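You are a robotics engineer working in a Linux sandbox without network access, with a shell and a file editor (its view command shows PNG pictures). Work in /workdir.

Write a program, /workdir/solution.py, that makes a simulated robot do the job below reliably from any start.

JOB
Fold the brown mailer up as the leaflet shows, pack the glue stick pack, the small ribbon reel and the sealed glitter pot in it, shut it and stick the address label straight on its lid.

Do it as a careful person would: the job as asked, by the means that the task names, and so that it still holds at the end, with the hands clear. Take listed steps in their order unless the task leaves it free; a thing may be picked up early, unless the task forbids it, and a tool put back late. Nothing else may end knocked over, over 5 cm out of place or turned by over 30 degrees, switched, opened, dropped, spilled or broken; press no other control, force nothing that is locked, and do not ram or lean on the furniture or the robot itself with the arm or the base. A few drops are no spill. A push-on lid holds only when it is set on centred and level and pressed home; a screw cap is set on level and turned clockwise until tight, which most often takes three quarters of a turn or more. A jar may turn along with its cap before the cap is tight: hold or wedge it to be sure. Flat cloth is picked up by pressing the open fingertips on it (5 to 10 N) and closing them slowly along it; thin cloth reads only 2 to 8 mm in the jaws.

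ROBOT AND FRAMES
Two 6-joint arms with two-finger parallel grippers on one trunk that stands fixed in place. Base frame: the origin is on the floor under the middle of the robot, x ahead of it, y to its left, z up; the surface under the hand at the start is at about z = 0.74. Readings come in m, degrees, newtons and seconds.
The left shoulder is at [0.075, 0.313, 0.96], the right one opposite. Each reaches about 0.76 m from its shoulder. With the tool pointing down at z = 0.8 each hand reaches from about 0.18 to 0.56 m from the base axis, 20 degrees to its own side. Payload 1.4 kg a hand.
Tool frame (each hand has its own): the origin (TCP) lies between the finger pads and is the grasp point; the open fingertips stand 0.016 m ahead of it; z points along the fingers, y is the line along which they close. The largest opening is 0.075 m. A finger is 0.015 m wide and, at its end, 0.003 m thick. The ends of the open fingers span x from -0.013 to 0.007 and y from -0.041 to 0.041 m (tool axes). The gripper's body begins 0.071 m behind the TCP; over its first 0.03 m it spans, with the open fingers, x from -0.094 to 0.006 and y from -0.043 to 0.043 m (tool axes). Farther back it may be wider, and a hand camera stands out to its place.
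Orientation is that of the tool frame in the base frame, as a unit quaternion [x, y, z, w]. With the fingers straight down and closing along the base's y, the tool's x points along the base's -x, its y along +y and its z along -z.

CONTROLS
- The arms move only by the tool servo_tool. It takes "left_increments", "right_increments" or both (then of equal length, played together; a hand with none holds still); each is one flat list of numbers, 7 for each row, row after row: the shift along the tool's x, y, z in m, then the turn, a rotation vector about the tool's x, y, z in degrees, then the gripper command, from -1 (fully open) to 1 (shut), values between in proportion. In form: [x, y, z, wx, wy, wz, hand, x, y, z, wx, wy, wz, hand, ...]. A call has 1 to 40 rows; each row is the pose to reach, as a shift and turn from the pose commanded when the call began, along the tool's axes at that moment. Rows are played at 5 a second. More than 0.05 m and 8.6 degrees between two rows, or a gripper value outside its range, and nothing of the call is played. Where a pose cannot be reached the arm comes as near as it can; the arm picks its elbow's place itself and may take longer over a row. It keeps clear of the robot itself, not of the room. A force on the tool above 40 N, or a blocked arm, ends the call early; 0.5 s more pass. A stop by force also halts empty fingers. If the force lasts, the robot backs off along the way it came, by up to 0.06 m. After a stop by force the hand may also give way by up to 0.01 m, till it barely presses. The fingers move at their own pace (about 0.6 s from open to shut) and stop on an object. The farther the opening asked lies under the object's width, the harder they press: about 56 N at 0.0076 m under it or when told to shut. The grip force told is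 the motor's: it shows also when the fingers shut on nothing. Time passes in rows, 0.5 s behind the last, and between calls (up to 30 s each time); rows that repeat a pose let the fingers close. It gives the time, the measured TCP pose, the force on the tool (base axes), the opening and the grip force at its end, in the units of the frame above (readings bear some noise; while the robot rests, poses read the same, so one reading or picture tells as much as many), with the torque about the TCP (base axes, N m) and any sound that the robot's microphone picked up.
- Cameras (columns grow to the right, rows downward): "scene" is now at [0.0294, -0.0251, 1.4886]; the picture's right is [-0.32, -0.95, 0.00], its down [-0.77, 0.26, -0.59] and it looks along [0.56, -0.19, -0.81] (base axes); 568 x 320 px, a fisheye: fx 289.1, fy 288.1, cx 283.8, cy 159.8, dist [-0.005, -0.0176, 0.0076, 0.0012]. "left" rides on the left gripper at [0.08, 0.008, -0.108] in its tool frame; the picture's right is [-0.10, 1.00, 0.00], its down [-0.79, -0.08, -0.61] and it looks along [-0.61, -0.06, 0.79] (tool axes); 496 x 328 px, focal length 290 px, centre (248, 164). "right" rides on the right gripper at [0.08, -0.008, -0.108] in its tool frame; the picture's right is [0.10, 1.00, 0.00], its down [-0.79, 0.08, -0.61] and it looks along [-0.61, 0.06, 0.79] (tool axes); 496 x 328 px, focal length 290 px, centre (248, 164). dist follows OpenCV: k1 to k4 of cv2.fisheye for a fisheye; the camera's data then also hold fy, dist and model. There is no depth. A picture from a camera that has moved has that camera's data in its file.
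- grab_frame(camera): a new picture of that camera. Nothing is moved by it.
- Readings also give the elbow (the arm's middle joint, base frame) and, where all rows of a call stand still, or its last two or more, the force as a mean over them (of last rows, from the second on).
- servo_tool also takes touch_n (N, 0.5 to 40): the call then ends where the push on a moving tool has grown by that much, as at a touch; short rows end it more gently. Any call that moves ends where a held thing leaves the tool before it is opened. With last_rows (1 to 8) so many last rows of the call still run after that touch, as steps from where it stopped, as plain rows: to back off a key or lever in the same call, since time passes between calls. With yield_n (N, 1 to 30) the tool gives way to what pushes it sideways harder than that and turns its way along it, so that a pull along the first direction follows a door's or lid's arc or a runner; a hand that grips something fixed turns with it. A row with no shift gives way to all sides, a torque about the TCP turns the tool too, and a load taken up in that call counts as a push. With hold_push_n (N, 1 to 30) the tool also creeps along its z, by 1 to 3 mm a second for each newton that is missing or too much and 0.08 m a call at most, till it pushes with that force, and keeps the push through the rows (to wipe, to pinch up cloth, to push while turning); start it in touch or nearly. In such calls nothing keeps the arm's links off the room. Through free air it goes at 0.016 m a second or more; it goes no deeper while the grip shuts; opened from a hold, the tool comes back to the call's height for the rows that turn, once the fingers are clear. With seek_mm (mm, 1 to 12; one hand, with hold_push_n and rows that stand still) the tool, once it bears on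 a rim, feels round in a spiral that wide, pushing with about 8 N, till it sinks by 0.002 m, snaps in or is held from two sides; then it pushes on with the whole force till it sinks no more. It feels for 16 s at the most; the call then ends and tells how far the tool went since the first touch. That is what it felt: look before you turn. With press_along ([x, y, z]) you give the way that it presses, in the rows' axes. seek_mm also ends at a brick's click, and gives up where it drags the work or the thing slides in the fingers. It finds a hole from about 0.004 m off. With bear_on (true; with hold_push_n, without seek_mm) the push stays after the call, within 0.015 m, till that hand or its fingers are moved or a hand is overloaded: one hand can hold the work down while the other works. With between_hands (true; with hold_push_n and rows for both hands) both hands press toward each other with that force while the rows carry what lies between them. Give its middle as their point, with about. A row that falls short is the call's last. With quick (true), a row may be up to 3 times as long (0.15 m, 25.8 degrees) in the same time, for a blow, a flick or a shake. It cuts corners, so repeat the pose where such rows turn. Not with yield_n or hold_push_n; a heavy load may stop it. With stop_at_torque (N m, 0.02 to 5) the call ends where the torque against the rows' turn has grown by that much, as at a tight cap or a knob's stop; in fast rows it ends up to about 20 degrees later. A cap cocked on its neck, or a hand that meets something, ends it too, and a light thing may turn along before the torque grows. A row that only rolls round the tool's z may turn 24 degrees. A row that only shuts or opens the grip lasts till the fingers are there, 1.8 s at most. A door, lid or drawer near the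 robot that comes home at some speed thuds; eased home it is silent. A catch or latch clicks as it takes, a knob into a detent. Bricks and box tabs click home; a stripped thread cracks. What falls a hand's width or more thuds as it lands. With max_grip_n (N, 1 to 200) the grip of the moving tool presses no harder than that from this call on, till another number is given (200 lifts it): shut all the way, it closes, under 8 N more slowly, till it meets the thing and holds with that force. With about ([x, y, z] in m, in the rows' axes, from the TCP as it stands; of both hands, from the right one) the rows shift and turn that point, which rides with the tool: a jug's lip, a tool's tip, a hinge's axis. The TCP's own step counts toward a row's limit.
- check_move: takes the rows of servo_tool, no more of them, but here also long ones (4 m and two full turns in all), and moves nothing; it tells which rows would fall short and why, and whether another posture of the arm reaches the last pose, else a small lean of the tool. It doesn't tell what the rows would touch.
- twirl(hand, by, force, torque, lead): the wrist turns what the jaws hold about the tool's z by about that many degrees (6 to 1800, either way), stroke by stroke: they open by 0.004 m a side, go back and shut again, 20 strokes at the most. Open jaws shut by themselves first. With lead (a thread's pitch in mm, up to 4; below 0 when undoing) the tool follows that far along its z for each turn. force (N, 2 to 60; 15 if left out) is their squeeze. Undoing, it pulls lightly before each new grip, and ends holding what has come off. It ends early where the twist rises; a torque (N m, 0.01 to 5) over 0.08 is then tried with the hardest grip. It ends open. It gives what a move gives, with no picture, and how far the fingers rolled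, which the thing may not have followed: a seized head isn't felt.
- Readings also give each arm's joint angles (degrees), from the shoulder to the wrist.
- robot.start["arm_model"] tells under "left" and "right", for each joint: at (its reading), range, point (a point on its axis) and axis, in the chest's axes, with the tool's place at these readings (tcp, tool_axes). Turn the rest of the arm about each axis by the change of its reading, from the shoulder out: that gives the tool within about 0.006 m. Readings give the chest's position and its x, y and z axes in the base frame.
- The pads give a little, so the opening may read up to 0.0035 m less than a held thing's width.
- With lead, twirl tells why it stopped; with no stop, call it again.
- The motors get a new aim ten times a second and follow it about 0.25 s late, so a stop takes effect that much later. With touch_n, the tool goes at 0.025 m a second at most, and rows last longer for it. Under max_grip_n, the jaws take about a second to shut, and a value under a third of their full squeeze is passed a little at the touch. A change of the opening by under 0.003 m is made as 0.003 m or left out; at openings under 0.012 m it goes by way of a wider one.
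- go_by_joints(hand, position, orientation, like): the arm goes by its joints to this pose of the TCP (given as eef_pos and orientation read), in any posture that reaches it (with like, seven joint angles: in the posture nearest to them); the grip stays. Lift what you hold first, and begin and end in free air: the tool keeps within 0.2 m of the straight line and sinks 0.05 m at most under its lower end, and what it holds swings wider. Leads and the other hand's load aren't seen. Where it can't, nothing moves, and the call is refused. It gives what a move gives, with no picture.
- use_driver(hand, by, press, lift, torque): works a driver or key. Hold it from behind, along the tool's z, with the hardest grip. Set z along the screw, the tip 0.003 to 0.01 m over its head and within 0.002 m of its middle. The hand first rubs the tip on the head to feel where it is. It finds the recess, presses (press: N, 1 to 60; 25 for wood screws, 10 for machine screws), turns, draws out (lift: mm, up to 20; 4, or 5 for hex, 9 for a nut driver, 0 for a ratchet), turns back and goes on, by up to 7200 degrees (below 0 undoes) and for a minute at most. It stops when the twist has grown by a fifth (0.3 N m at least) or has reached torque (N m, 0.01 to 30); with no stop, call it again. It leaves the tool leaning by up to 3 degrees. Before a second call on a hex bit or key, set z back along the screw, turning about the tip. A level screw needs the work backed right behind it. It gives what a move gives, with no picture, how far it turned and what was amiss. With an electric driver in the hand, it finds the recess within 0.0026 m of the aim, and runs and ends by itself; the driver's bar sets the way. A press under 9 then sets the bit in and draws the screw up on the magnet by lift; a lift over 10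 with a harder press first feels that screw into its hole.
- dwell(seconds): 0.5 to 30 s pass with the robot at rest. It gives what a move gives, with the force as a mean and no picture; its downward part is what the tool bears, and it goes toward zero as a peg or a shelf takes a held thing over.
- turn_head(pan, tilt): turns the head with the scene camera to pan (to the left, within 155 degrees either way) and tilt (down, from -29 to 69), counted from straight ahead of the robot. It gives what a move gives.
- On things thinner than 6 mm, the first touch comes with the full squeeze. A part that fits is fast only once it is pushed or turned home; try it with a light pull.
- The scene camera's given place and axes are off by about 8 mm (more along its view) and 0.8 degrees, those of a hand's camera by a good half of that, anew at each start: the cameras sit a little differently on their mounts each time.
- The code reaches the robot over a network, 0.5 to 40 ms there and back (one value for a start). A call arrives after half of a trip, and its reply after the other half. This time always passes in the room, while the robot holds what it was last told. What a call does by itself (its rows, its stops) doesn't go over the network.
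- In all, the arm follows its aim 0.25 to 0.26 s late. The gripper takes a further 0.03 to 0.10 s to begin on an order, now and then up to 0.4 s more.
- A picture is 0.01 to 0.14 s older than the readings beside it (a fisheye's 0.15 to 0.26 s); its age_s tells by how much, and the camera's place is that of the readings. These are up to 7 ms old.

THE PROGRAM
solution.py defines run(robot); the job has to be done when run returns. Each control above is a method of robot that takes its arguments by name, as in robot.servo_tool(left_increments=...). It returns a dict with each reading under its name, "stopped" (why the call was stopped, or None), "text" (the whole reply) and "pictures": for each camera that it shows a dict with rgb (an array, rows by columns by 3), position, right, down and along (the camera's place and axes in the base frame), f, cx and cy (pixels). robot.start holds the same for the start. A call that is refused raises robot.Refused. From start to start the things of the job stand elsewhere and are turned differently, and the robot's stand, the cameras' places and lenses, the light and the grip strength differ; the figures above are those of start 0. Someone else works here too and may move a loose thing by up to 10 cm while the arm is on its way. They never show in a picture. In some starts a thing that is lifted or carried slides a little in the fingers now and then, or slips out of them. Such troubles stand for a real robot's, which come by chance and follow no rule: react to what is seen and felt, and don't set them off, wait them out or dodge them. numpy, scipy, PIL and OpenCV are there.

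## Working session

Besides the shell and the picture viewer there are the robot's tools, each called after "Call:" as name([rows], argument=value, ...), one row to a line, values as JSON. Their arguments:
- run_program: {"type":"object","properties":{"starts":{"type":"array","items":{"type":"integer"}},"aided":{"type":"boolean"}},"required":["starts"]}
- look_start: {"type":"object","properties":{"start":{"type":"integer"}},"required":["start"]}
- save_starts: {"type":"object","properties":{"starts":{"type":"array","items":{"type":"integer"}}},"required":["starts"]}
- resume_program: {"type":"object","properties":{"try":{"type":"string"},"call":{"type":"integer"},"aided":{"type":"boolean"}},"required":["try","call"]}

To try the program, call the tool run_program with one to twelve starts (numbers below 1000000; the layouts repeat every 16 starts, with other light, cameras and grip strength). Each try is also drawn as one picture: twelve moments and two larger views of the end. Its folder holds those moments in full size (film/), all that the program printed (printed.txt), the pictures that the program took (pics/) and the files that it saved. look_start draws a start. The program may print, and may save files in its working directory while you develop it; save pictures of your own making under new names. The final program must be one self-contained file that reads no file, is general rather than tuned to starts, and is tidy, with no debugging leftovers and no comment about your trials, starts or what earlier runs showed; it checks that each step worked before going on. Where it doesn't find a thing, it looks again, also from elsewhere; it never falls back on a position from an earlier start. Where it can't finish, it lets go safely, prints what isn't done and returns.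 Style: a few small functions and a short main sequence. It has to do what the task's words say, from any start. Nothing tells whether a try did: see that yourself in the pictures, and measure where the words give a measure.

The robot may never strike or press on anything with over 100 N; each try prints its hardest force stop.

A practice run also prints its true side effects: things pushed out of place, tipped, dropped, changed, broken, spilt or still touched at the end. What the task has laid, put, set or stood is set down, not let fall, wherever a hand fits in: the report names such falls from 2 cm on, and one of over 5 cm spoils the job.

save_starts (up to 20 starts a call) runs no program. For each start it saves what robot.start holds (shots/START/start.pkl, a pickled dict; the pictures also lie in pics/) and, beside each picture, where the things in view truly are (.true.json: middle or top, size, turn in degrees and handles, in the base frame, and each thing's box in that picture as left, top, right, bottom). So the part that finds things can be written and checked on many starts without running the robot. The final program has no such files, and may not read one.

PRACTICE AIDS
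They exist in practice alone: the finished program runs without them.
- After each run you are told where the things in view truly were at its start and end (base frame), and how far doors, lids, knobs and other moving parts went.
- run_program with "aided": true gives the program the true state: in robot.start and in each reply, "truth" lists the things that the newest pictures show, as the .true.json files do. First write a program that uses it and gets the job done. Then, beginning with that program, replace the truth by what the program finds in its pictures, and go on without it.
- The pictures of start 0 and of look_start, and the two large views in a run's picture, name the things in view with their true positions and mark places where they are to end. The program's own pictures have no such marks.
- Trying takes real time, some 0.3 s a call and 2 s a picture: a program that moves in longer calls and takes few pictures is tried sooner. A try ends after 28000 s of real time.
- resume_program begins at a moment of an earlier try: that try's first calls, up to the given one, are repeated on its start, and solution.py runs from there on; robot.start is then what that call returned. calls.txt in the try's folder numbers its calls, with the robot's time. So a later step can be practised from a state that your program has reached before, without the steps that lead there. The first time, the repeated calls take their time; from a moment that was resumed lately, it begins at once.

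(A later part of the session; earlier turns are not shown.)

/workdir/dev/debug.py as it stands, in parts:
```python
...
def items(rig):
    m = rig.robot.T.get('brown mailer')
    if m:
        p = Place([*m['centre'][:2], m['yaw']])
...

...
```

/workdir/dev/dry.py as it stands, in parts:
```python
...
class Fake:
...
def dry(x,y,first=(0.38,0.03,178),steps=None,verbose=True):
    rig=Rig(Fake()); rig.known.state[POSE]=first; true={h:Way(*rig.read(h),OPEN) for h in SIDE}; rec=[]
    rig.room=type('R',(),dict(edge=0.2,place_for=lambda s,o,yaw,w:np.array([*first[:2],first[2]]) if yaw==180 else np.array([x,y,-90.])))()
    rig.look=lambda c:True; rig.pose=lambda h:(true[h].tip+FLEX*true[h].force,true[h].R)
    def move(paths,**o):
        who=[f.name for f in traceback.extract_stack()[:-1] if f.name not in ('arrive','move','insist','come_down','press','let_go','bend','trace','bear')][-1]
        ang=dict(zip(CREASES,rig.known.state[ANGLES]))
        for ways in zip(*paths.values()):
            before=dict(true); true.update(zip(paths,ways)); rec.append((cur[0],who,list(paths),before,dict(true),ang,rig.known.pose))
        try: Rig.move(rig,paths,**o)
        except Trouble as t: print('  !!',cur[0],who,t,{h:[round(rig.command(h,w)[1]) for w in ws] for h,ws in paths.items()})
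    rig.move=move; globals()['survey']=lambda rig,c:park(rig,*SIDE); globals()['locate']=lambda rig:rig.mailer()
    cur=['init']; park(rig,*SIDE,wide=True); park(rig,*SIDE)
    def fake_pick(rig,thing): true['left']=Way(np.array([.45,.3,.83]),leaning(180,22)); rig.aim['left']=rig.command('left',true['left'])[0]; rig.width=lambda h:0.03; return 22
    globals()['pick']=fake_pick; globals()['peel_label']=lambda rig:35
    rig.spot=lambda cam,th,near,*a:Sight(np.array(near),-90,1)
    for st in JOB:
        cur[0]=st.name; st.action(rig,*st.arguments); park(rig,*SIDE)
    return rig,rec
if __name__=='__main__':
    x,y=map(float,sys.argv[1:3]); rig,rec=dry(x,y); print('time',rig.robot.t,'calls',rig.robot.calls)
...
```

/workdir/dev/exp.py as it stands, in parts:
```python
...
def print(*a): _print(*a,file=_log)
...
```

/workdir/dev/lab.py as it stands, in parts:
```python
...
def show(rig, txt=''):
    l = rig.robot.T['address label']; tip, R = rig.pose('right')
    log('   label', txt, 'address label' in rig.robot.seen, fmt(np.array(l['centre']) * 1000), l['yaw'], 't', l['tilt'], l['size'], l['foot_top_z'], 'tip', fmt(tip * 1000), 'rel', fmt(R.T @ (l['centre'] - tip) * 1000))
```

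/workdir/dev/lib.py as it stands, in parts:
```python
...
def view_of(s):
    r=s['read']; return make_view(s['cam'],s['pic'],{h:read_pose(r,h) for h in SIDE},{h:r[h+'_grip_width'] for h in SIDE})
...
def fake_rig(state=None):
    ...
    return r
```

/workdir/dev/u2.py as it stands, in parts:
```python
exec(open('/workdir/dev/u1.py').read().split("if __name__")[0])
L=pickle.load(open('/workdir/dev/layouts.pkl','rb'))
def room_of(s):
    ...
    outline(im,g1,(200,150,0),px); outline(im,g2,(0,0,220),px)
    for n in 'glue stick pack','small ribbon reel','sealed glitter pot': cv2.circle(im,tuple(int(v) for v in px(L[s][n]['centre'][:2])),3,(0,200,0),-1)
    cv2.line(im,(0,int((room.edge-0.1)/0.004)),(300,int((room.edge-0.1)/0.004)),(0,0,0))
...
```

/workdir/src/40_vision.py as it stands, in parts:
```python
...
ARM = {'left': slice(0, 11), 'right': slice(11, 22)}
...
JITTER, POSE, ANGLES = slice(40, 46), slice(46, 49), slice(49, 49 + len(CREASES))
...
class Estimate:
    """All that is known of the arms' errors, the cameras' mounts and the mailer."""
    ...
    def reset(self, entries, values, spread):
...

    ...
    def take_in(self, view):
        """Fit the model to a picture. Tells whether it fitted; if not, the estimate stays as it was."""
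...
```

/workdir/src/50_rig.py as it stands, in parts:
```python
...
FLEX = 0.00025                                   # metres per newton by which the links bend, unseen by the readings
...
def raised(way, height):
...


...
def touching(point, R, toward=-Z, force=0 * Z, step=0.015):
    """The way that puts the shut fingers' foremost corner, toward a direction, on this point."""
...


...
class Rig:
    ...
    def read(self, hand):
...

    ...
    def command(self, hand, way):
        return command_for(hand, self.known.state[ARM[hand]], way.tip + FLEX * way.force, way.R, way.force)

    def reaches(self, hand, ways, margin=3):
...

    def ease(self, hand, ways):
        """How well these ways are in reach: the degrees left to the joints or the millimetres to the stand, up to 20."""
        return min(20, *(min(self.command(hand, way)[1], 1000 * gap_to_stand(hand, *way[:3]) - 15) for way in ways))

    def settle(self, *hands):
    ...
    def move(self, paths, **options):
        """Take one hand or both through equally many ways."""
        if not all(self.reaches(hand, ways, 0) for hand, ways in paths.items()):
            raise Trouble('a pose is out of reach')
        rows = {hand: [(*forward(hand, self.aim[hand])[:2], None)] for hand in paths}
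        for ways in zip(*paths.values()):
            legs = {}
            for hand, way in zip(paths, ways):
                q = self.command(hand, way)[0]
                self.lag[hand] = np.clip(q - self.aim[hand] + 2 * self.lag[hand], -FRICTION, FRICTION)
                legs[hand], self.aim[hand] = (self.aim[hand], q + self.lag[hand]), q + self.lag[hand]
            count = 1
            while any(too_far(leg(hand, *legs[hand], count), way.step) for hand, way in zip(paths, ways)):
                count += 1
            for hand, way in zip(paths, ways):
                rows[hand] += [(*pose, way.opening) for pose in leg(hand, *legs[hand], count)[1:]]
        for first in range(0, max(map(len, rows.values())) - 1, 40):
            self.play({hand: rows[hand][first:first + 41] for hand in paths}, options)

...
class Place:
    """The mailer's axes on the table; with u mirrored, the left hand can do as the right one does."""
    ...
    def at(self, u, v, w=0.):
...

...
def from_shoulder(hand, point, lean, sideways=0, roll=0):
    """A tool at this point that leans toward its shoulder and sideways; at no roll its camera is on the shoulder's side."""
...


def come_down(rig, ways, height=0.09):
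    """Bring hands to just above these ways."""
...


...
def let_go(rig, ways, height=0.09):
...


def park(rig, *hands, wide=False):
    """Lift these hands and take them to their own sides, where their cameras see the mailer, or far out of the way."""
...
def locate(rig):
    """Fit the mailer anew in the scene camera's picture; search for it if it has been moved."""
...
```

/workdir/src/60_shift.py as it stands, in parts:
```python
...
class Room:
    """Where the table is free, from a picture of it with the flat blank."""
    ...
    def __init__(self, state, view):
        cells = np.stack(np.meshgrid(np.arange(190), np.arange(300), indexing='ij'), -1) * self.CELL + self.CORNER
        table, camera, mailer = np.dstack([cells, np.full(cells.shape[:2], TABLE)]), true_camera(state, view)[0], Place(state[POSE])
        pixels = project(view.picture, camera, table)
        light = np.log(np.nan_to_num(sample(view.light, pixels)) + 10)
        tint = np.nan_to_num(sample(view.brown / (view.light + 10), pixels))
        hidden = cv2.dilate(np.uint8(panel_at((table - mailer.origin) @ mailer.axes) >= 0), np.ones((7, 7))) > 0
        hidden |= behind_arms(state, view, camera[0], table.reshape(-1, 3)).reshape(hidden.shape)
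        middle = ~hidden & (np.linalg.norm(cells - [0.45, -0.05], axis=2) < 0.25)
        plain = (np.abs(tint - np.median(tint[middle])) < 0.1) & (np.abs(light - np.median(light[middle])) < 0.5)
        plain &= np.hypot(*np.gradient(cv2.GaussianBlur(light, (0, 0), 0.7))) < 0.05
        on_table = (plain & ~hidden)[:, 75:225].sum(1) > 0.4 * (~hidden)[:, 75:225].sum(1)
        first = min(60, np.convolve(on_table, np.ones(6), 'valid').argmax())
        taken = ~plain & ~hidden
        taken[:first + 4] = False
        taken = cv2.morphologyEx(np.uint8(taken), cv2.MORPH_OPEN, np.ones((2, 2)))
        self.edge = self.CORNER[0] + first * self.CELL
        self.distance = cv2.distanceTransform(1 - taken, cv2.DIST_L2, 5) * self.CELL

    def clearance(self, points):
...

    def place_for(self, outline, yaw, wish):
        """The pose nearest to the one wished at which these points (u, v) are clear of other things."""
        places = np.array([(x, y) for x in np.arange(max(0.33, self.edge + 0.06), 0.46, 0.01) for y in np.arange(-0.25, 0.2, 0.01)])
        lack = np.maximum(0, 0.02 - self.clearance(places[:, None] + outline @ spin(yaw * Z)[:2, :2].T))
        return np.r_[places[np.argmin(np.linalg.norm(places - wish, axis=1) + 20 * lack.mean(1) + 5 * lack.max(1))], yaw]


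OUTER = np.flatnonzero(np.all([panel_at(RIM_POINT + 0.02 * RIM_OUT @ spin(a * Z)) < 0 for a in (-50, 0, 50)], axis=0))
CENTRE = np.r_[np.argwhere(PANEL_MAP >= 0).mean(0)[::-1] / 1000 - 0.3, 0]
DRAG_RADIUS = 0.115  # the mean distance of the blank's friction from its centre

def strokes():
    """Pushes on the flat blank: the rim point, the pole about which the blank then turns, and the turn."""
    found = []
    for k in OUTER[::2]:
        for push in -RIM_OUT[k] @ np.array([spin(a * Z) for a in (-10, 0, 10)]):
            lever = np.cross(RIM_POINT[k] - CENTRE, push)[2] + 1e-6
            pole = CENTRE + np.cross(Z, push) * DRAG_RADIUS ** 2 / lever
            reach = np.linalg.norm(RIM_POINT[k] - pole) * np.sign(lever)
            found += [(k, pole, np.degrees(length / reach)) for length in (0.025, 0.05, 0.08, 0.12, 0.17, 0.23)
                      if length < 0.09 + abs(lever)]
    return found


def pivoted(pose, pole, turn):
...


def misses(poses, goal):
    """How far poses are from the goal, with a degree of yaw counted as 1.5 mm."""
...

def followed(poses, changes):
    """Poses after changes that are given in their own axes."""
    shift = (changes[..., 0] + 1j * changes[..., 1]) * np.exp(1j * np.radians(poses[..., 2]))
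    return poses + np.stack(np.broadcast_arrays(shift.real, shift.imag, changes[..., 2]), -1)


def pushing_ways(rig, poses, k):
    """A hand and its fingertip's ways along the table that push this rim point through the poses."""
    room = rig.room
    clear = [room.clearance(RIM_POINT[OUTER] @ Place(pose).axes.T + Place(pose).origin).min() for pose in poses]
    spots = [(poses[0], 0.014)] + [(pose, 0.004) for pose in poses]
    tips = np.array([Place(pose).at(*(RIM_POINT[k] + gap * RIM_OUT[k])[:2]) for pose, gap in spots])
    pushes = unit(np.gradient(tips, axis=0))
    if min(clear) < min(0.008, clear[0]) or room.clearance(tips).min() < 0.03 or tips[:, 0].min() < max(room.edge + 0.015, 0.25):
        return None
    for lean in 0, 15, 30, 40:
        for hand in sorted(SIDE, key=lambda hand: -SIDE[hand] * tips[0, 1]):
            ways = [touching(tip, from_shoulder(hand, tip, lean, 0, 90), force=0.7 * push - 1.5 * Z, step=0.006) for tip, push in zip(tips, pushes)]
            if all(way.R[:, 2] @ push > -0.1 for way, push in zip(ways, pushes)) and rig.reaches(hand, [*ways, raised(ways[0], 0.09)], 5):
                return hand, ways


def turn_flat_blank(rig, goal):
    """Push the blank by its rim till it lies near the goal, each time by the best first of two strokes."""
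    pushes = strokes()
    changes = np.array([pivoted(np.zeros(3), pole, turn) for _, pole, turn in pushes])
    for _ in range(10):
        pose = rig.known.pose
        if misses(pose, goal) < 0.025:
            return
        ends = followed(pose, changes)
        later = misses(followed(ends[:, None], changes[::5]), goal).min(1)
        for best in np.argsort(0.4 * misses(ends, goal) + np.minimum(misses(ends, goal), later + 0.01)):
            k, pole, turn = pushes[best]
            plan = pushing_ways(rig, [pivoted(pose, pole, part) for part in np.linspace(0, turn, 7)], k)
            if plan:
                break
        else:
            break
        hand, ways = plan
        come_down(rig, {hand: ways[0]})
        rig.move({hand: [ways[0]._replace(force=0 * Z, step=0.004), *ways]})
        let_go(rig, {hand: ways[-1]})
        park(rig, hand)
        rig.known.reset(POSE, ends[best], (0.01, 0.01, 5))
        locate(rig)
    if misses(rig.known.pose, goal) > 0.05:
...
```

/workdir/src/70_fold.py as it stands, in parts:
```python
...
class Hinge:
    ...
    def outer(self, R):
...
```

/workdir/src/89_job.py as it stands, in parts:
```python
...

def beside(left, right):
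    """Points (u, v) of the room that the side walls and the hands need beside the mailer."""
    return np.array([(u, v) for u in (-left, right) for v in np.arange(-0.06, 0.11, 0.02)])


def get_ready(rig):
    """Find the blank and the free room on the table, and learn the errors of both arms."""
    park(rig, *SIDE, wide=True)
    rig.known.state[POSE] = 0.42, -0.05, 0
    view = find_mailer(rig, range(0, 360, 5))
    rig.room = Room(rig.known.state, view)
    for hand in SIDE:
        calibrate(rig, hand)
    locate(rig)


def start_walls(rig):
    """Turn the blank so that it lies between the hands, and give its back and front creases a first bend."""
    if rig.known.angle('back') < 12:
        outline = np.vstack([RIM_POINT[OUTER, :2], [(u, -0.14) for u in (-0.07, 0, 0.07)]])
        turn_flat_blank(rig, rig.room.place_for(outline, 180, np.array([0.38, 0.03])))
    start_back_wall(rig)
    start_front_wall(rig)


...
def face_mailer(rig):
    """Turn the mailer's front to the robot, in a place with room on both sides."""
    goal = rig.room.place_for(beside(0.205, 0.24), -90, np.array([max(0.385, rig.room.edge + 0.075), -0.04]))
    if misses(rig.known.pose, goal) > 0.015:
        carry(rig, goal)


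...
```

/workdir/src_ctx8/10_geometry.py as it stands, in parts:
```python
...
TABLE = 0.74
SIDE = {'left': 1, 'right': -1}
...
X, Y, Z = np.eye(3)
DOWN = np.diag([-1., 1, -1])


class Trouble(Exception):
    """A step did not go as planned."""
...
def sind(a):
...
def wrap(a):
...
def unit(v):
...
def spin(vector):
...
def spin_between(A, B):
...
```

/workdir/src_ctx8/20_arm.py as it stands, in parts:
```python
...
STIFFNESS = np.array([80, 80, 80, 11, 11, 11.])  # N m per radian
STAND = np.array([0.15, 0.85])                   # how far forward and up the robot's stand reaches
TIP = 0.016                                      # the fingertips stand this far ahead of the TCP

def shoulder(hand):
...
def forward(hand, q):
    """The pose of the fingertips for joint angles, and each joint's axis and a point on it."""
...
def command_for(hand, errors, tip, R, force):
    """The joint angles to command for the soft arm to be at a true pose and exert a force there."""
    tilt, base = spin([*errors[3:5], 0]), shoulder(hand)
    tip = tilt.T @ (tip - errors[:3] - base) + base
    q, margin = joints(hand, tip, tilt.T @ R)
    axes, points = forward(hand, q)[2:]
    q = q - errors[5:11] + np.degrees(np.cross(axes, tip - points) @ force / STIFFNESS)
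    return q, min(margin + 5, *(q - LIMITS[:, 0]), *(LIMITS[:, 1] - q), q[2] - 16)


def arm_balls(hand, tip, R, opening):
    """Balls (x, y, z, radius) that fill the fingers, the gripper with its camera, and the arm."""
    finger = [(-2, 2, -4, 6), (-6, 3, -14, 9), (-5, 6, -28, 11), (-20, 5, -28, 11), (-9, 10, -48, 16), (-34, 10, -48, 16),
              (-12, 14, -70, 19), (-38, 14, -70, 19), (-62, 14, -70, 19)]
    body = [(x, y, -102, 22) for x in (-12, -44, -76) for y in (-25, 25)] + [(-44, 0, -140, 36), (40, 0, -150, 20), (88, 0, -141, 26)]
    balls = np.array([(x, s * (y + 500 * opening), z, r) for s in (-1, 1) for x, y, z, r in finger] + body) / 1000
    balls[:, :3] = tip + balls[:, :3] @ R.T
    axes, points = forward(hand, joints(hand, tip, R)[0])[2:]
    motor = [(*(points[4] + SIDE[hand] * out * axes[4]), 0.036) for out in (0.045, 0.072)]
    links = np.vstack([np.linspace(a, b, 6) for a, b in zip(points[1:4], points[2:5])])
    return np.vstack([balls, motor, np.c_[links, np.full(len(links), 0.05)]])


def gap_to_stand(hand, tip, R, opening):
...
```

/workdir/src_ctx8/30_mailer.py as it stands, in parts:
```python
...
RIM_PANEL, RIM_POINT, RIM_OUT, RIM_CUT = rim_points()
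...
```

View /workdir/v/a.png

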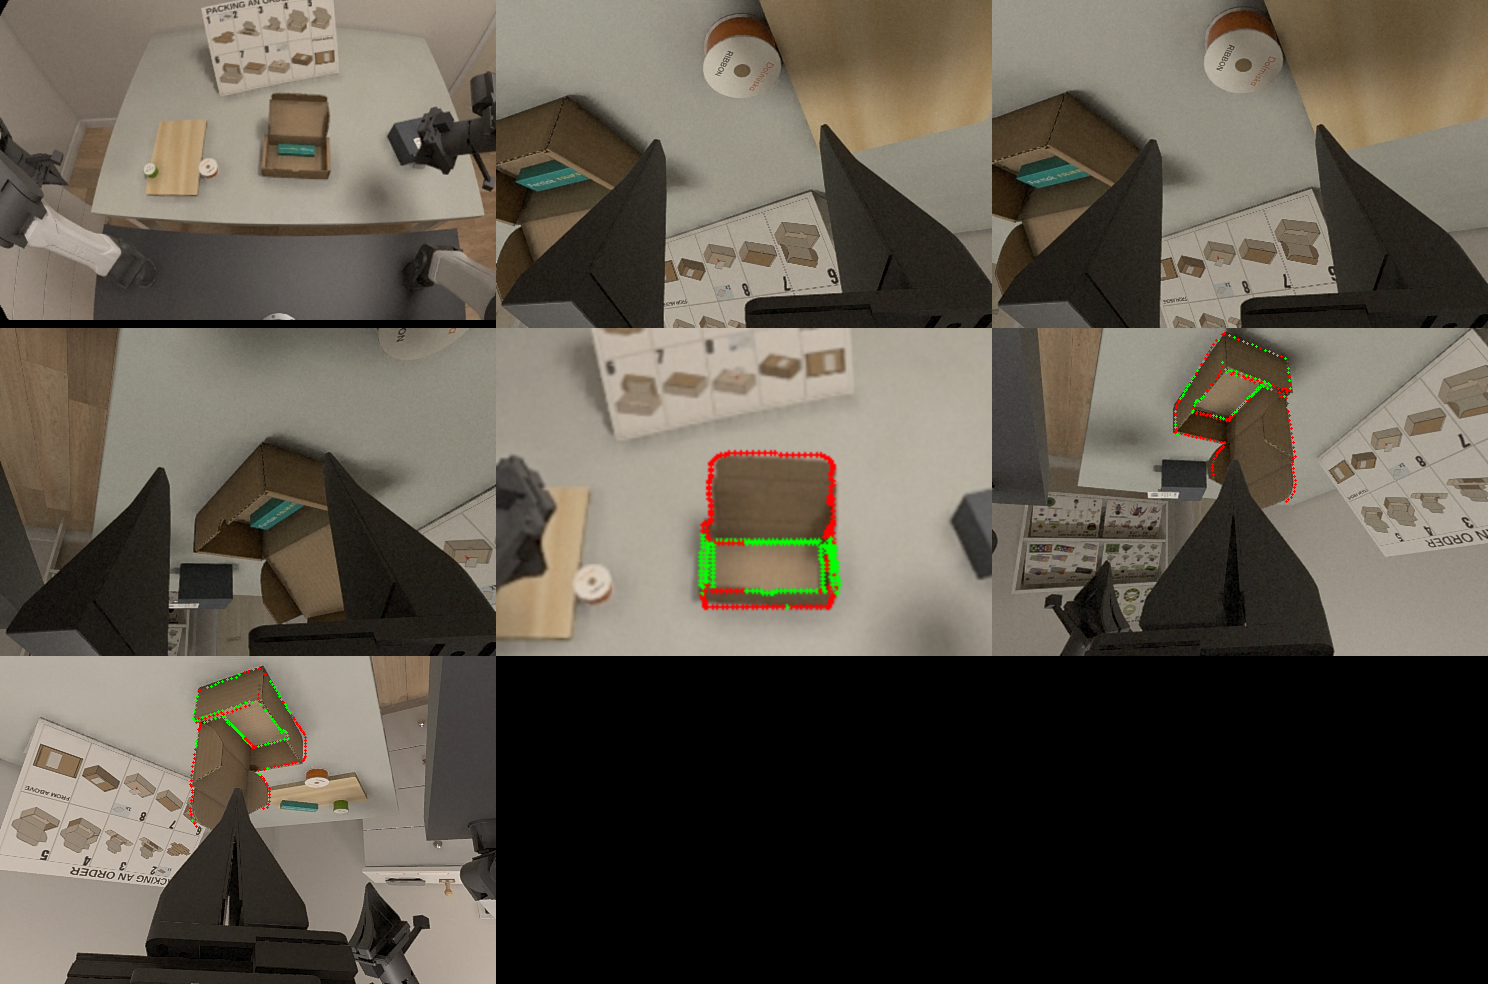

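```bash
cd /workdir && rm -rf src_ctx9 && cp -r src src_ctx9 && python3 - <<'E'
import re
def sub(f,a,b,n=1):
    s=open(f).read(); assert a in s,(f,a[:60]); open(f,'w').write(s.replace(a,b,n))
f='src/20_arm.py'
sub(f,"TIP = 0.016 ","MOST_GIVE = 0.125                                # an arm that stays farther from its command counts as blocked\nTIP = 0.016 ")
sub(f,'''    """The joint angles to command for the soft arm to be at a true pose and exert a force there."""''','''    """The joint angles to command for the soft arm to be at a true pose and exert a force there, and their margin."""''')
sub(f,'''    q = q - errors[5:11] + np.degrees(np.cross(axes, tip - points) @ force / STIFFNESS)
''','''    levers = np.cross(axes, tip - points)
    give = levers @ force / STIFFNESS
    q = q - errors[5:11] + np.degrees(give) * MOST_GIVE / max(MOST_GIVE, np.linalg.norm(give @ levers))
''')
sub(f,'''def arm_balls(hand, tip, R, opening):
    """Balls (x, y, z, radius) that fill the fingers, the gripper with its camera, and the arm."""
''','''def hand_balls(tip, R, opening):
    """Balls (x, y, z, radius) that fill the fingers and the gripper with its camera."""
''')
sub(f,'''    balls[:, :3] = tip + balls[:, :3] @ R.T
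    axes, points''','''    return np.c_[tip + balls[:, :3] @ R.T, balls[:, 3]]


def arm_balls(hand, tip, R, opening):
    axes, points''')
sub(f,"np.vstack([balls, motor,","np.vstack([hand_balls(tip, R, opening), motor,")
f='src/50_rig.py'
sub(f,'''        return command_for(hand, self.known.state[ARM[hand]], way.tip + FLEX * way.force, way.R, way.force)
''','''        """The joint angles for a way, and the degrees left to the joints or the millimetres left to the stand."""
        q, margin = command_for(hand, self.known.state[ARM[hand]], way.tip + FLEX * way.force, way.R, way.force)
        return q, min(margin, 1000 * gap_to_stand(hand, *forward(hand, q)[:2], way.opening) - 6)

    def adapted(self, hand, way):
        """The way with the tool turned a little, if it has to be, till it is in reach."""
        for _ in range(9):
            if self.command(hand, way)[1] > 1:
                return way
            way = max((way._replace(R=spin(2 * axis) @ way.R) for axis in DIRECTIONS), key=lambda way: self.command(hand, way)[1])
        raise Trouble('a pose is out of reach')
''')
sub(f,'''        """How well these ways are in reach: the degrees left to the joints or the millimetres to the stand, up to 20."""
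        return min(20, *(min(self.command(hand, way)[1], 1000 * gap_to_stand(hand, *way[:3]) - 15) for way in ways))
''','''        return min(20, *(self.command(hand, way)[1] for way in ways))
''')
sub(f,'''        if not all(self.reaches(hand, ways, 0) for hand, ways in paths.items()):
            raise Trouble('a pose is out of reach')
''','''        paths = {hand: [self.adapted(hand, way) for way in ways] for hand, ways in paths.items()}
''')
sub('src/10_geometry.py',"DOWN = np.diag([-1., 1, -1])\n","DOWN = np.diag([-1., 1, -1])\nDIRECTIONS = [v / np.linalg.norm(v) for v in np.argwhere(np.ones((3, 3, 3))) - 1 if v.any()]\n")
E
cat > dev/dry2.py <<'E'
"""Dry run: adaptation angles, arm-arm margins and clearance from the layout's things."""
exec(open('/workdir/dev/dry.py').read().split("if __name__")[0])
L=pickle.load(open('/workdir/dev/layouts.pkl','rb'))
def room_of(s):
    d=pickle.load(open(glob.glob(f'/workdir/runs/*_start{s}/mark_s0.pkl')[-1],'rb')); r=Room.__new__(Room); vars(r).update(d['room']); return r,d['state']
def report(rig,rec,room=None,layout=None):
    adapt={}; arm={}; hit={}
    for step,who,hands,a,b,ang,pose in rec:
        key=f'{step.split()[-2][0] if step.split()[-2] in SIDE else ""}{who}'
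        rig.known.state[POSE]=pose; c=dict(b)
        for h in hands:
            try: c[h]=rig.adapted(h,b[h]); adapt[key+':'+h[0]]=max(adapt.get(key+':'+h[0],0),np.linalg.norm(spin_between(b[h].R,c[h].R)))
            except Trouble: adapt[key+':'+h[0]]=99
            if room is not None and 'pack' not in step and 'label' not in step:
                for t in .33,.66,1:
                    B=hand_balls(a[h].tip+(b[h].tip-a[h].tip)*t,a[h].R@spin(spin_between(a[h].R,c[h].R)*t),b[h].opening); up=B[:,2]-TABLE
                    g=np.hypot(room.clearance(B),np.maximum(0,up-np.where(B[:,1]<pose[1],0.075,0.012)))-B[:,3]
                    if g.min()<0.012: k=key+':'+h[0]+('F' if B[g.argmin(),1]<pose[1] else 'B'); hit[k]=min(hit.get(k,1),g.min())
                    for n in 'glue stick pack','small ribbon reel','sealed glitter pot':
                        it=L[layout][n]; d=Place([*it['centre'][:2],it['yaw']]); q=(B[:,:3]-d.origin)@d.axes
                        flat=np.hypot(*np.maximum(0,np.abs(q[:,:2])-np.array(it['size'][:2])/2).T) if 'pack' in n else np.maximum(0,np.hypot(*q[:,:2].T)-it['size'][0]/2)
                        g=np.hypot(flat,np.maximum(0,B[:,2]-it['foot_top_z'][1]))-B[:,3]
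                        if g.min()<0.012: k=key+':'+h[0]+n.split()[-1]; hit[k]=min(hit.get(k,1),g.min())
        if np.linalg.norm(c['left'].tip-c['right'].tip)<0.35:
            C={h:forward(h,rig.command(h,w)[0]) for h,w in c.items()}; Bc={h:arm_balls(h,*C[h][:2],0.) for h in c}
            g=min(1000*np.linalg.norm(C['left'][3][4]-C['right'][3][4])-155,1000*min(np.min(np.linalg.norm(Bc[p][-12:,None,:3]-Bc[q][None,18:,:3],axis=2)-Bc[q][None,18:,3]) for p,q in (('left','right'),('right','left')))-75)
            arm[key]=min(arm.get(key,99),g)
    print('  adapt',' '.join(f'{k}={v:.0f}' for k,v in adapt.items() if v>3),'| arm',' '.join(f'{k}={v:.0f}' for k,v in arm.items() if v<0),'| hit',' '.join(f'{k}={1000*v:.0f}' for k,v in hit.items() if v<0.006))
if __name__=='__main__':
    if sys.argv[1]=='grid':
        for spec in sys.argv[2:]:
            x,y,x1,y1=map(float,spec.split(',')); print(spec); report(*dry(x,y,(x1,y1,178)))
    else:
        for s in map(int,sys.argv[1:]):
            room,state=room_of(s); g1,g2=first_place(room),second_place(room); print(s,g1[:2],g2[:2]); report(*dry(*g2[:2],g1),room,s%16)
E
time python3 dev/dry2.py grid 0.385,-0.04,0.38,0.03 0.40,-0.04,0.35,0.03 0.42,-0.04,0.35,-0.08 0.44,-0.04,0.42,-0.1 0.40,-0.14,0.40,-0.12 0.39,0.04,0.38,0.08 0.385,-0.12,0.38,-0.08
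```

```text
0.385,-0.04,0.38,0.03Traceback (most recent call last):
  File "/workdir/dev/dry2.py", line 32, in <module>
    x,y,x1,y1=map(float,spec.split(',')); print(spec); report(*dry(x,y,(x1,y1,178)))
                                                       ~~~~~~^^^^^^^^^^^^^^^^^^^^^^^
  File "/workdir/dev/dry2.py", line 9, in report
    key=f'{step.split()[-2][0] if step.split()[-2] in SIDE else ""}{who}'
                                  ~~~~~~~~~~~~^^^^
IndexError: list index out of range

real	0m4.146s
user	0m4.135s
sys	0m0.119s
```

```bash
cd /workdir && sed -i "s/key=f'{step.split()\[-2\]\[0\] if step.split()\[-2\] in SIDE else \"\"}{who}'/key=('L' if 'left' in step else 'R' if 'right' in step else '')+who/" dev/dry2.py && time python3 dev/dry2.py grid 0.385,-0.04,0.38,0.03 0.40,-0.04,0.35,0.03 0.42,-0.04,0.35,-0.08 0.44,-0.04,0.42,-0.1 0.40,-0.14,0.40,-0.12 0.39,0.04,0.38,0.08 0.385,-0.12,0.38,-0.08
```

```text
0.385,-0.04,0.38,0.03
  adapt Rstart_side:r=4 Lstart_side:l=4 | arm  | hit 
0.40,-0.04,0.35,0.03
  adapt  | arm  | hit 
0.42,-0.04,0.35,-0.08
  adapt  | arm  | hit 
0.44,-0.04,0.42,-0.1
  adapt lift_edge:l=4 bend_back_wall:r=4 | arm  | hit 
0.40,-0.14,0.40,-0.12
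  adapt lift_edge:l=4 bend_back_wall:r=4 lay_in:l=6 | arm  | hit 
0.39,0.04,0.38,0.08
  adapt  | arm  | hit 
0.385,-0.12,0.38,-0.08
  adapt Lstart_side:l=4 | arm  | hit 
real	0m34.836s
user	0m34.872s
sys	0m0.095s
```

```bash
cd /workdir && python3 - <<'E'
def sub(f,a,b,n=1):
    s=open(f).read(); assert a in s,(f,a[:60]); open(f,'w').write(s.replace(a,b,n))
def cut(f,a,b,new):
    s=open(f).read(); i=s.index(a); j=s.index(b,i) if b else len(s); open(f,'w').write(s[:i]+new+s[j:])
f='src/60_shift.py'
cut(f,"    def place_for(","OUTER =",'''    def gap(self, balls):
        """How far these balls stay from what stands about: the label's feeder on the right, low things on the left."""
        above = balls[:, 2] - TABLE - np.where(balls[:, 1] < 0, 0.078, 0.04)
        return (np.hypot(self.clearance(balls), np.maximum(0, above)) - balls[:, 3]).min()

    def place_for(self, outline, wish, nearest):
        """The pose like the one wished, and no nearer than an x, at which these points (u, v) are clear of other things."""
        places = np.array([(x, y) for x in np.arange(max(nearest, self.edge + 0.07), 0.45, 0.005) for y in np.arange(-0.16, 0.08, 0.005)])
        lack = np.maximum(0, 0.02 - self.clearance(places[:, None] + outline @ spin(wish[2] * Z)[:2, :2].T))
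        return np.r_[places[np.argmin(np.linalg.norm(places - wish[:2], axis=1) + 20 * lack.mean(1) + 5 * lack.max(1))], wish[2]]


''')
cut(f,"def pushing_ways(",None,'''def pushing_ways(rig, poses, k):
    """A hand and its fingertip's ways along the table that push this rim point through the poses."""
    room = rig.room
    rims = [RIM_POINT[OUTER] @ Place(pose).axes.T + Place(pose).origin for pose in poses]
    clear = [min(room.clearance(rim).min(), rim[:, 0].min() - STAND[0]) for rim in rims]
    spots = [(poses[0], 0.014)] + [(pose, 0.004) for pose in poses]
    tips = np.array([Place(pose).at(*(RIM_POINT[k] + gap * RIM_OUT[k])[:2]) for pose, gap in spots])
    pushes = unit(np.gradient(tips, axis=0))
    if min(clear) < min(0.008, clear[0]) or room.clearance(tips).min() < 0.025 or tips[:, 0].min() < max(room.edge + 0.02, 0.25):
        return None
    for lean in 0, 15, 30, 40:
        for hand, roll in ((hand, roll) for hand in sorted(SIDE, key=lambda hand: -SIDE[hand] * tips[0, 1]) for roll in (90, -90)):
            ways = [touching(tip, from_shoulder(hand, tip, lean, 0, roll), force=1.8 * push - 1.5 * Z, step=0.006) for tip, push in zip(tips, pushes)]
            if (all(way.R[:, 2] @ push < 0.3 for way, push in zip(ways, pushes))
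                    and rig.reaches(hand, [ways[-1], ways[0], ways[4], raised(ways[0], 0.05), raised(ways[-1], 0.05)], 5)
                    and all(room.gap(hand_balls(*way[:3])[2:]) > 0.008 for way in ways)):
                return hand, ways


def best_stroke(rig, goal, pushes):
    """The hand and the ways for the best first of two strokes toward the goal, and the pose after it."""
    pose, changes = rig.known.pose, np.array([pivoted(np.zeros(3), pole, turn) for _, pole, turn in pushes])
    ends = followed(pose, changes)
    later = misses(followed(ends[:, None], changes[::5]), goal).min(1)
    for best in np.argsort(0.4 * misses(ends, goal) + np.minimum(misses(ends, goal), later + 0.01)):
        k, pole, turn = pushes[best]
        plan = pushing_ways(rig, [pivoted(pose, pole, part) for part in np.linspace(0, turn, 7)], k)
        if plan:
            return *plan, ends[best]
    raise Trouble('the blank is out of reach')


def turn_flat_blank(rig, goal):
    """Push the blank by its rim till it lies near the goal."""
    pushes = strokes()
    for count in range(12):
        if misses(rig.known.pose, goal) < 0.018 + 0.002 * count:
            return
        hand, ways, end = best_stroke(rig, goal, pushes)
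        come_down(rig, {hand: ways[0]})
        rig.move({hand: [raised(ways[0], -0.003)._replace(step=0.004)]})
        floor = (rig.pose(hand)[0] - ways[0].tip) * Z
        rig.known.reset(POSE, end, (0.01, 0.01, 5))
        rig.move({hand: [way._replace(tip=way.tip + floor) for way in ways]})
        let_go(rig, {hand: ways[-1]}, 0.06)
        park(rig, hand)
        locate(rig)
    raise Trouble('the blank could not be turned')
''')
f='src/89_job.py'
cut(f,"def beside(","def get_ready",'''def first_place(room):
    """Where the blank is to lie across the table, with room for a hand at its front edge."""
    return room.place_for(np.vstack([RIM_POINT[OUTER, :2], [(u, -0.16) for u in (-0.06, -0.01, 0.04)]]), np.array([0.38, 0.03, 180]), 0.35)


def second_place(room):
    """Where the mailer is to face the robot, with room for its side walls, its open lid and the hands."""
    needed = [(u, v) for u in np.linspace(-0.205, 0.24, 12) for v in np.arange(-0.06, 0.11, 0.02)] + [(u, 0.19) for u in np.arange(-0.08, 0.1, 0.02)]
    return room.place_for(np.array(needed), np.array([0.405, -0.04, -90]), 0.39)


''')
sub(f,'''        outline = np.vstack([RIM_POINT[OUTER, :2], [(u, -0.14) for u in (-0.07, 0, 0.07)]])
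        turn_flat_blank(rig, rig.room.place_for(outline, 180, np.array([0.38, 0.03])))
''','''        turn_flat_blank(rig, first_place(rig.room))
''')
sub(f,"rig.room.place_for(beside(0.205, 0.24), -90, np.array([max(0.385, rig.room.edge + 0.075), -0.04]))","second_place(rig.room)")
sub('dev/dry.py',"place_for=lambda s,o,yaw,w:np.array([*first[:2],first[2]]) if yaw==180","place_for=lambda s,o,w,n:np.array([*first[:2],first[2]]) if w[2]==180")
sub('dev/dry2.py',"    d=pickle.load(open(glob.glob(f'/workdir/runs/*_start{s}/mark_s0.pkl')[-1],'rb')); r=Room.__new__(Room); vars(r).update(d['room']); return r,d['state']",
"""    fs=sorted(glob.glob(f'/workdir/runs/*_start{s}/mark_s0.pkl'))
    if fs: d=pickle.load(open(fs[-1],'rb')); r=Room.__new__(Room); vars(r).update(d['room']); return r,d['state']
    r=pickle.load(open(f'/workdir/shots/{s}/start.pkl','rb')); v=view_of(dict(read=r,cam='scene',pic=r['pictures']['scene'])); k=Estimate(); m=L[s]['brown mailer']
    k.reset(POSE,[*m['centre'][:2],m['yaw']],(.01,.01,3)); k.take_in(v); return Room(k.state,v),k.state""")
E
cat > dev/u4.py <<'E'
exec(open('/workdir/dev/dry2.py').read().split("if __name__")[0])
rng=np.random.default_rng(int(sys.argv[1])); P=strokes()
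for s in map(int,sys.argv[2:]):
    room,state=room_of(s); rig=fake_rig(state); rig.room=room; goal=first_place(room); o=''; t0=time.time()
    for count in range(14):
        if misses(rig.known.pose,goal)<0.018+0.002*count: break
        hand,ways,end=best_stroke(rig,goal,P); d=end-rig.known.pose
        rig.known.state[POSE]=rig.known.pose+d*rng.uniform(.7,1.1)+rng.normal(size=3)*[.004,.004,2]*min(1,np.linalg.norm(ways[0].tip-ways[-1].tip)/.08)
        o+=f' {hand[0]}{np.degrees(np.arccos(-ways[0].R[2,2])):.0f}:{1000*np.linalg.norm(ways[0].tip-ways[-1].tip):.0f}>{wrap(rig.known.pose[2]):.0f}'
    print(s,state[POSE].round(2),goal[:2],count,o,f'{time.time()-t0:.0f}s')
E
python3 dev/u4.py 0 $(seq 0 15)
```

```text
Traceback (most recent call last):
  File "/workdir/dev/u4.py", line 1, in <module>
    exec(open('/workdir/dev/dry2.py').read().split("if __name__")[0])
    ~~~~^^^^^^^^^^^^^^^^^^^^^^^^^^^^^^^^^^^^^^^^^^^^^^^^^^^^^^^^^^^^^
  File "<string>", line 2
    exec(open('/workdir/dev/dry.py').read().split("
                                                  ^
SyntaxError: unterminated string literal (detected at line 2)
```

```bash
cd /workdir && sed -i '1s/.*/exec(open("\/workdir\/dev\/dry2.py").read().rsplit("if __name__",1)[0])/' dev/u4.py && python3 dev/u4.py 0 $(seq 0 15)
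```

```text
0 [  0.37  -0.06 269.83] [0.38 0.03] 2  r0:178>-125 r30:233>-175 0s
1 [  0.47  -0.2  236.93] [ 0.4  -0.09] 13  r30:90>-127 r15:236>-179 r0:90>-178 r0:35>178 r0:34>172 r0:33>177 r15:35>173 r15:35>170 r0:35>176 r15:35>173 r15:35>168 r15:35>174 r0:35>178 r15:35>174 2s
2 [  0.45  -0.11 163.97] [ 0.38 -0.07] 1  r30:89>176 0s
3 [  0.5   -0.13 344.82] [0.38 0.  ] 5  r15:234>-57 r0:230>-107 r15:130>-135 r0:128>-159 l15:90>-172 0s
4 [ 0.39 -0.03  7.37] [0.38 0.03] 4  r0:235>64 l0:233>126 l0:129>150 r15:129>178 0s
5 [  0.43  -0.06 133.26] [ 0.35 -0.05] 4  r15:130>157 r0:60>165 r15:35>166 l0:34>172 0s
6 [  0.34   0.02 203.46] [0.38 0.04] 2  r0:60>-170 l0:59>179 0s
7 [  0.45  -0.05 116.79] [0.38 0.02] 3  r30:235>164 l0:34>167 r0:33>172 0s
8 [  0.44  -0.08 255.72] [0.38 0.03] 3  r0:176>-134 r15:129>-156 r15:129>-178 0s
9 [  0.43   0.02 238.23] [0.38 0.03] 2  r40:58>-132 r30:235>-172 0s
10 [  0.33  -0.08 228.74] [ 0.38 -0.  ] 2  l15:178>-172 r0:89>-179 0s
11 [ 0.45 -0.05 43.35] [0.35 0.05] 7  l30:179>85 l0:60>97 r0:35>103 l0:35>108 r0:35>116 l0:129>137 r15:177>178 2s
12 [   0.41   -0.1  -107.63] [ 0.4  -0.05] 3  r0:129>-131 r30:89>-142 r30:179>-173 0s
13 [ 0.46 -0.02 57.79] [0.38 0.03] 3  l15:178>100 r15:176>136 l0:177>170 0s
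14 [  0.38  -0.01 -86.16] [0.36 0.03] 5  r0:34>-91 l0:35>-86 r0:34>-92 r30:179>-133 r0:129>-166 1s
15 [  0.45  -0.07 144.  ] [ 0.36 -0.03] 1  r30:179>174 0s
```

```bash
cd /workdir && sed -i "s/>{wrap(rig.known.pose\[2\]):.0f}'/>{wrap(rig.known.pose[2]):.0f}'+(f'({1000*rig.known.pose[0]:.0f},{1000*rig.known.pose[1]:.0f})' if len(sys.argv)<6 else '')/" dev/u4.py && python3 dev/u4.py 0 1 11 14; python3 dev/u4.py 1 1 11 14
```

```text
1 [  0.47  -0.2  236.93] [ 0.4  -0.09] 3  r30:90>-127(403,-164) r15:235>-177(385,-169) r0:90>-179(393,-100) 0s
11 [ 0.45 -0.05 43.35] [0.35 0.05] 5  l30:179>81(418,3) r0:60>96(437,19) l0:90>110(428,5) l0:177>144(366,-0) r15:129>171(363,39) 1s
14 [  0.38  -0.01 -86.16] [0.36 0.03] 13  r0:34>-90(378,-3) l0:35>-84(365,-14) r15:60>-88(330,9) r30:130>-107(327,6) l0:178>-136(379,10) r0:90>-156(377,37) l0:33>-152(367,31) r15:35>-157(365,28) r0:35>-151(369,25) r0:34>-154(365,42) l0:34>-151(353,40) l0:34>-153(371,26) r0:35>-159(365,28) 3s
1 [  0.47  -0.2  236.93] [ 0.4  -0.09] 3  r30:90>-129(410,-167) r0:129>-148(403,-108) r15:129>-170(392,-106) 0s
11 [ 0.45 -0.05 43.35] [0.35 0.05] 4  l30:179>76(424,-7) l30:235>113(415,77) l0:130>136(440,15) r30:179>176(346,66) 0sTraceback (most recent call last):
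  File "/workdir/dev/u4.py", line 7, in <module>
    hand,ways,end=best_stroke(rig,goal,P); d=end-rig.known.pose
                  ~~~~~~~~~~~^^^^^^^^^^^^
  File "<string>", line 107, in best_stroke
Trouble: the blank is out of reach
```

```bash
cd /workdir && python3 - <<'E'
def sub(f,a,b,n=1):
    s=open(f).read(); assert a in s,(f,a[:60]); open(f,'w').write(s.replace(a,b,n))
def cut(f,a,b,new):
    s=open(f).read(); i=s.index(a); j=s.index(b,i) if b else len(s); open(f,'w').write(s[:i]+new+s[j:])
f='src/60_shift.py'
sub(f,"cv2.distanceTransform(1 - taken, cv2.DIST_L2, 5) * self.CELL","(cv2.distanceTransform(1 - taken, cv2.DIST_L2, 5) - cv2.distanceTransform(taken, cv2.DIST_L2, 5)) * self.CELL")
sub(f,"np.hypot(self.clearance(balls), np.maximum(0, above))","np.hypot(np.maximum(0, self.clearance(balls)), np.maximum(0, above))")
cut(f,"def strokes():","def turn_flat_blank",'''def followed(poses, changes):
    """Poses, or points, after changes that are given in the poses' own axes."""
    shift = (changes[..., 0] + 1j * changes[..., 1]) * np.exp(1j * np.radians(poses[..., 2]))
    return poses + np.stack(np.broadcast_arrays(shift.real, shift.imag, changes[..., 2]), -1)


def strokes():
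    """Pushes on the rim of the flat blank: the changes of its pose and the fingertip's path, in its axes at the outset."""
    changes, paths = [], []
    for k in OUTER[::3]:
        for push in -RIM_OUT[k] @ np.array([spin(a * Z) for a in (-10, 0, 10)]):
            lever = np.cross(RIM_POINT[k] - CENTRE, push)[2] + 1e-6
            pole = CENTRE + np.cross(Z, push) * DRAG_RADIUS ** 2 / lever
            reach = np.linalg.norm(RIM_POINT[k] - pole) * np.sign(lever)
            for length in (length for length in (0.025, 0.05, 0.08, 0.12, 0.17, 0.23) if length < 0.09 + abs(lever)):
                changes.append(followed(pole + np.outer(np.linspace(0, np.degrees(length / reach), 7), Z), -pole))
                point = RIM_POINT[k] * [1, 1, 0]
                paths.append(np.vstack([point + 0.014 * RIM_OUT[k], followed(changes[-1], point + 0.004 * RIM_OUT[k])]))
    return np.array(changes), np.array(paths)


def misses(poses, goal):
    """How far poses are from the goal, with a degree of yaw counted as 1.5 mm."""
    return np.hypot(np.linalg.norm((followed(poses, CENTRE) - followed(goal, CENTRE))[..., :2], axis=-1), 0.0015 * wrap(poses[..., 2] - goal[2]))


def lean_for(hand, tips):
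    """How far a tool has to lean to reach these points of the table."""
    return np.interp(np.linalg.norm((tips - shoulder(hand))[..., :2], axis=-1), (0.43, 0.6, 0.62), (0, 40, 90))


def stroke_costs(room, pose, changes, paths):
    """What speaks against each stroke: other things in the way, the table's edge, and a leaning finger that would dig in."""
    rims, tips = followed(followed(pose, changes[:, ::2, None]), RIM_POINT[OUTER[::3]] * [1, 1, 0]), followed(pose, paths)[..., :2]
    clear = np.minimum(room.clearance(rims), rims[..., 0] - STAND[0]).min(2)
    pushes, awkward = unit(np.gradient(tips, axis=1)), []
    for hand in SIDE:
        lean = lean_for(hand, tips).max(1)
        awkward.append((lean > 40) | (sind(lean) * (pushes * unit(tips - shoulder(hand)[:2])).sum(2).max(1) > 0.3))
    barred = np.all(awkward, axis=0) | (room.clearance(tips).min(1) < 0.035) | (tips[..., 0].min(1) < max(room.edge + 0.02, 0.25))
    return barred + 10 * np.maximum(0, np.minimum(0.01, clear[:, 0]) - clear.min(1))


def stroke_ways(rig, path):
    """A hand and its ways along this path on the table; None if neither can follow it."""
    tips = followed(rig.known.pose, path) * [1, 1, 0] + TABLE * Z
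    for hand in sorted(SIDE, key=lambda hand: lean_for(hand, tips).max()):
        for roll in 90, -90:
            ways = [touching(tip, from_shoulder(hand, tip, lean_for(hand, tips).max(), 0, roll), force=1.8 * push - 1.5 * Z, step=0.006)
                    for tip, push in zip(tips, unit(np.gradient(tips, axis=0)))]
            if (all(way.R[:, 2] @ (way.force * [1, 1, 0]) < 0.6 and rig.room.gap(hand_balls(*way[:3])[2:]) > 0.008 for way in ways)
                    and rig.reaches(hand, [raised(ways[0], 0.03), ways[0], ways[4], ways[-1], raised(ways[-1], 0.03)])):
                return hand, ways


def best_stroke(rig, goal, changes, paths):
    """The hand and the ways for the best first of two strokes toward the goal, and the pose after it."""
    ends, costs = followed(rig.known.pose, changes[:, -1]), stroke_costs(rig.room, rig.known.pose, changes, paths)
    tried, plans = [], []
    for k in np.argsort(costs + misses(ends, goal) * (1 - 0.7 * (np.arange(len(ends)) % 2)) + 0.7 * (np.arange(len(ends)) % 2) * misses(rig.known.pose, goal)):
        if len(plans) < 16 and costs[k] < 1 and all(misses(end, ends[k]) > 0.2 * misses(rig.known.pose, ends[k]) + 0.005 for end in tried):
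            plan = stroke_ways(rig, paths[k])
            if plan:
                later = misses(followed(ends[k], changes[::3, -1]), goal) + stroke_costs(rig.room, ends[k], changes[::3], paths[::3])
                plans.append((costs[k] + 0.3 * misses(ends[k], goal) + min(misses(ends[k], goal), later.min() + 0.01), *plan, ends[k]))
                tried.append(ends[k])
    if not plans:
        raise Trouble('the blank is out of reach')
    return min(plans, key=lambda plan: plan[0])[1:]


''')
sub(f,"best_stroke(rig, goal, pushes)","best_stroke(rig, goal, *pushes)")
sub(f,"costs + misses(ends, goal) * (1 - 0.7 * (np.arange(len(ends)) % 2)) + 0.7 * (np.arange(len(ends)) % 2) * misses(rig.known.pose, goal)","costs + misses(ends, goal)")
sub('dev/u4.py',"goal,P)","goal,*P)")
E
python3 dev/u4.py 0 $(seq 0 15)
```

```text
Traceback (most recent call last):
  File "/workdir/dev/u4.py", line 7, in <module>
    hand,ways,end=best_stroke(rig,goal,*P); d=end-rig.known.pose
                  ~~~~~~~~~~~^^^^^^^^^^^^^
  File "<string>", line 106, in best_stroke
  File "<string>", line 86, in stroke_costs
  File "<string>", line 77, in lean_for
ValueError: operands could not be broadcast together with shapes (840,8,2) (3,) 
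```

```bash
cd /workdir && sed -i "s/np.linalg.norm((tips - shoulder(hand))\[..., :2\], axis=-1)/np.linalg.norm(tips[..., :2] - shoulder(hand)[:2], axis=-1)/" src/60_shift.py && python3 dev/u4.py 0 $(seq 0 15)
```

```text
0 [  0.37  -0.06 269.83] [0.38 0.03] 3  r0:177>-128 l17:178>-165 r8:58>-172 1s
1 [  0.47  -0.2  236.93] [ 0.4  -0.09] 2  r3:179>-165 r38:90>-169 0s
2 [  0.45  -0.11 163.97] [ 0.38 -0.07] 2  r38:89>173 r12:60>-179 0s
3 [  0.5   -0.13 344.82] [0.38 0.  ] 5  r31:234>-65 r12:231>-104 l13:178>-134 l90:178>-165 r9:60>-171 1s
4 [ 0.39 -0.03  7.37] [0.38 0.03] 5  l8:233>-32 r36:233>-85 r33:178>-122 r0:178>-157 r16:90>-169 1s
5 [  0.43  -0.06 133.26] [ 0.35 -0.05] 3  l0:90>149 r25:129>170 l0:34>176 0s
6 [  0.34   0.02 203.46] [0.38 0.04] 2  l18:60>-168 r0:60>-176 0s
7 [  0.45  -0.05 116.79] [0.38 0.02] 2  l0:179>158 r7:130>-174 0s
8 [  0.44  -0.08 255.72] [0.38 0.03] 2  r0:229>-165 r34:90>176 0s
9 [  0.43   0.02 238.23] [0.38 0.03] 3  l90:129>-139 l38:129>-167 r11:60>-179 1s
10 [  0.33  -0.08 228.74] [ 0.38 -0.  ] 2  l14:90>-146 r0:129>-180 0s
11 [ 0.45 -0.05 43.35] [0.35 0.05] 5  l0:178>87 r0:130>108 l0:90>127 r38:179>161 r25:60>170 1s
12 [   0.41   -0.1  -107.63] [ 0.4  -0.05] 3  r40:60>-120 r0:231>-165 r28:90>175 1s
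13 [ 0.46 -0.02 57.79] [0.38 0.03] 4  r2:176>81 l29:234>135 r13:90>152 l0:129>180 1s
14 [  0.38  -0.01 -86.16] [0.36 0.03] 4  r0:176>-127 r33:90>-147 r0:60>-157 r28:60>-167 1s
15 [  0.45  -0.07 144.  ] [ 0.36 -0.03] 1  r37:179>171 0s
```

```bash
cd /workdir && sed -i "s/from_shoulder(hand, tip, lean_for(hand, tips).max(), 0, roll)/from_shoulder(hand, tip, min(40, lean_for(hand, tips).max()), 0, roll)/" src/60_shift.py && for k in 1 2 3 4 5 6; do python3 dev/u4.py $k $(seq 0 15) 2>&1 | sed -E 's/.*\] ([0-9]+) .*/\1/' | tr '\n' ' '; echo; done; python3 dev/dry2.py $(seq 0 15) 2>&1
```

```text
3 3 1 5 5 4 2 3 3 4 2 6 3 4 10 1 
3 3 1 5 5 3 2 2 2 3 2 5 3 4 8 1 
4 3 2 5 5 3 2 2 3 3 3 5 3 4 8 1 
3 3 1 5 5 3 2 3 3 3 3 4 3 5 5 1 
3 3 1 4 5 4 2 2 2 3 2 5 3 4 7 3 
3 3 1 5 5 3 2 2 2 3 2 5 4 4 9 1 
0 [0.38 0.03] [ 0.4  -0.02]
  adapt  | arm  | hit start_front_wall:lB=4
1 [ 0.4  -0.09] [ 0.41 -0.13]
  adapt bend_back_wall:r=4 lay_in:l=6 lay_label:l=4 rub_label:l=4 | arm  | hit start_front_wall:lreel=-22 start_front_wall:lB=3
2 [ 0.38 -0.07] [ 0.41 -0.11]
  adapt  | arm  | hit start_front_wall:lreel=-21 start_front_wall:lpack=-15 start_front_wall:lB=3 Rstart_side:lreel=-12
3 [0.38 0.  ] [ 0.4  -0.04]
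  adapt  | arm  | hit start_front_wall:lpot=-22 start_front_wall:lB=3 Rbend_ear:rF=4 Lraise_side:lpot=3
4 [0.38 0.03] [ 0.41 -0.01]
  adapt  | arm  | hit start_front_wall:lreel=-6
5 [ 0.35 -0.05] [ 0.41 -0.04]
  adapt  | arm  | hit start_front_wall:lreel=-22 start_front_wall:lB=3 Lbend_ear:lreel=0 Lraise_side:lB=4
6 [0.38 0.04] [0.4  0.03]
  adapt  | arm  | hit 
7 [0.38 0.02] [ 0.41 -0.04]
  adapt  | arm  | hit start_front_wall:lreel=-22 start_front_wall:lB=3 Lraise_side:lreel=1
8 [0.38 0.03] [ 0.4  -0.03]
  adapt  | arm  | hit start_front_wall:lreel=-10
9 [0.38 0.03] [0.4  0.02]
  adapt  | arm  | hit 
10 [ 0.38 -0.  ] [ 0.41 -0.05]
  adapt  | arm  | hit start_front_wall:lpot=-6 start_front_wall:lpack=-12 start_front_wall:lB=3
11 [0.35 0.05] [ 0.41 -0.04]
  adapt  | arm  | hit start_front_wall:lB=-1 bend_front_wall:rF=-22 Lhold_base:rF=0 Lfold_ears:rF=0 Rbend_ear:rF=-22 Rstart_side:rF=-11 Rraise_side:rF=-16 Rcrease_top:rF=-19 Rroll_side:rF=-12 Lstart_side:rF=-15 Lroll_wall:rF=0
12 [ 0.4  -0.05] [ 0.41 -0.08]
  adapt  | arm  | hit start_front_wall:lpack=-13 start_front_wall:lB=4 bend_front_wall:rF=-16 Rbend_ear:rF=-15 Lraise_side:lpack=-1
13 [0.38 0.03] [0.41 0.01]
  adapt  | arm  | hit start_front_wall:lreel=-15
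14 [0.36 0.03] [0.41 0.01]
  adapt  | arm  | hit start_front_wall:lpack=3 start_front_wall:lB=5 bend_front_wall:rF=6 Rbend_ear:rF=-15 Rraise_side:rF=5
15 [ 0.36 -0.03] [ 0.39 -0.07]
  adapt  | arm  | hit start_front_wall:lreel=-21 start_front_wall:lB=4 Rbend_ear:rF=-15
```

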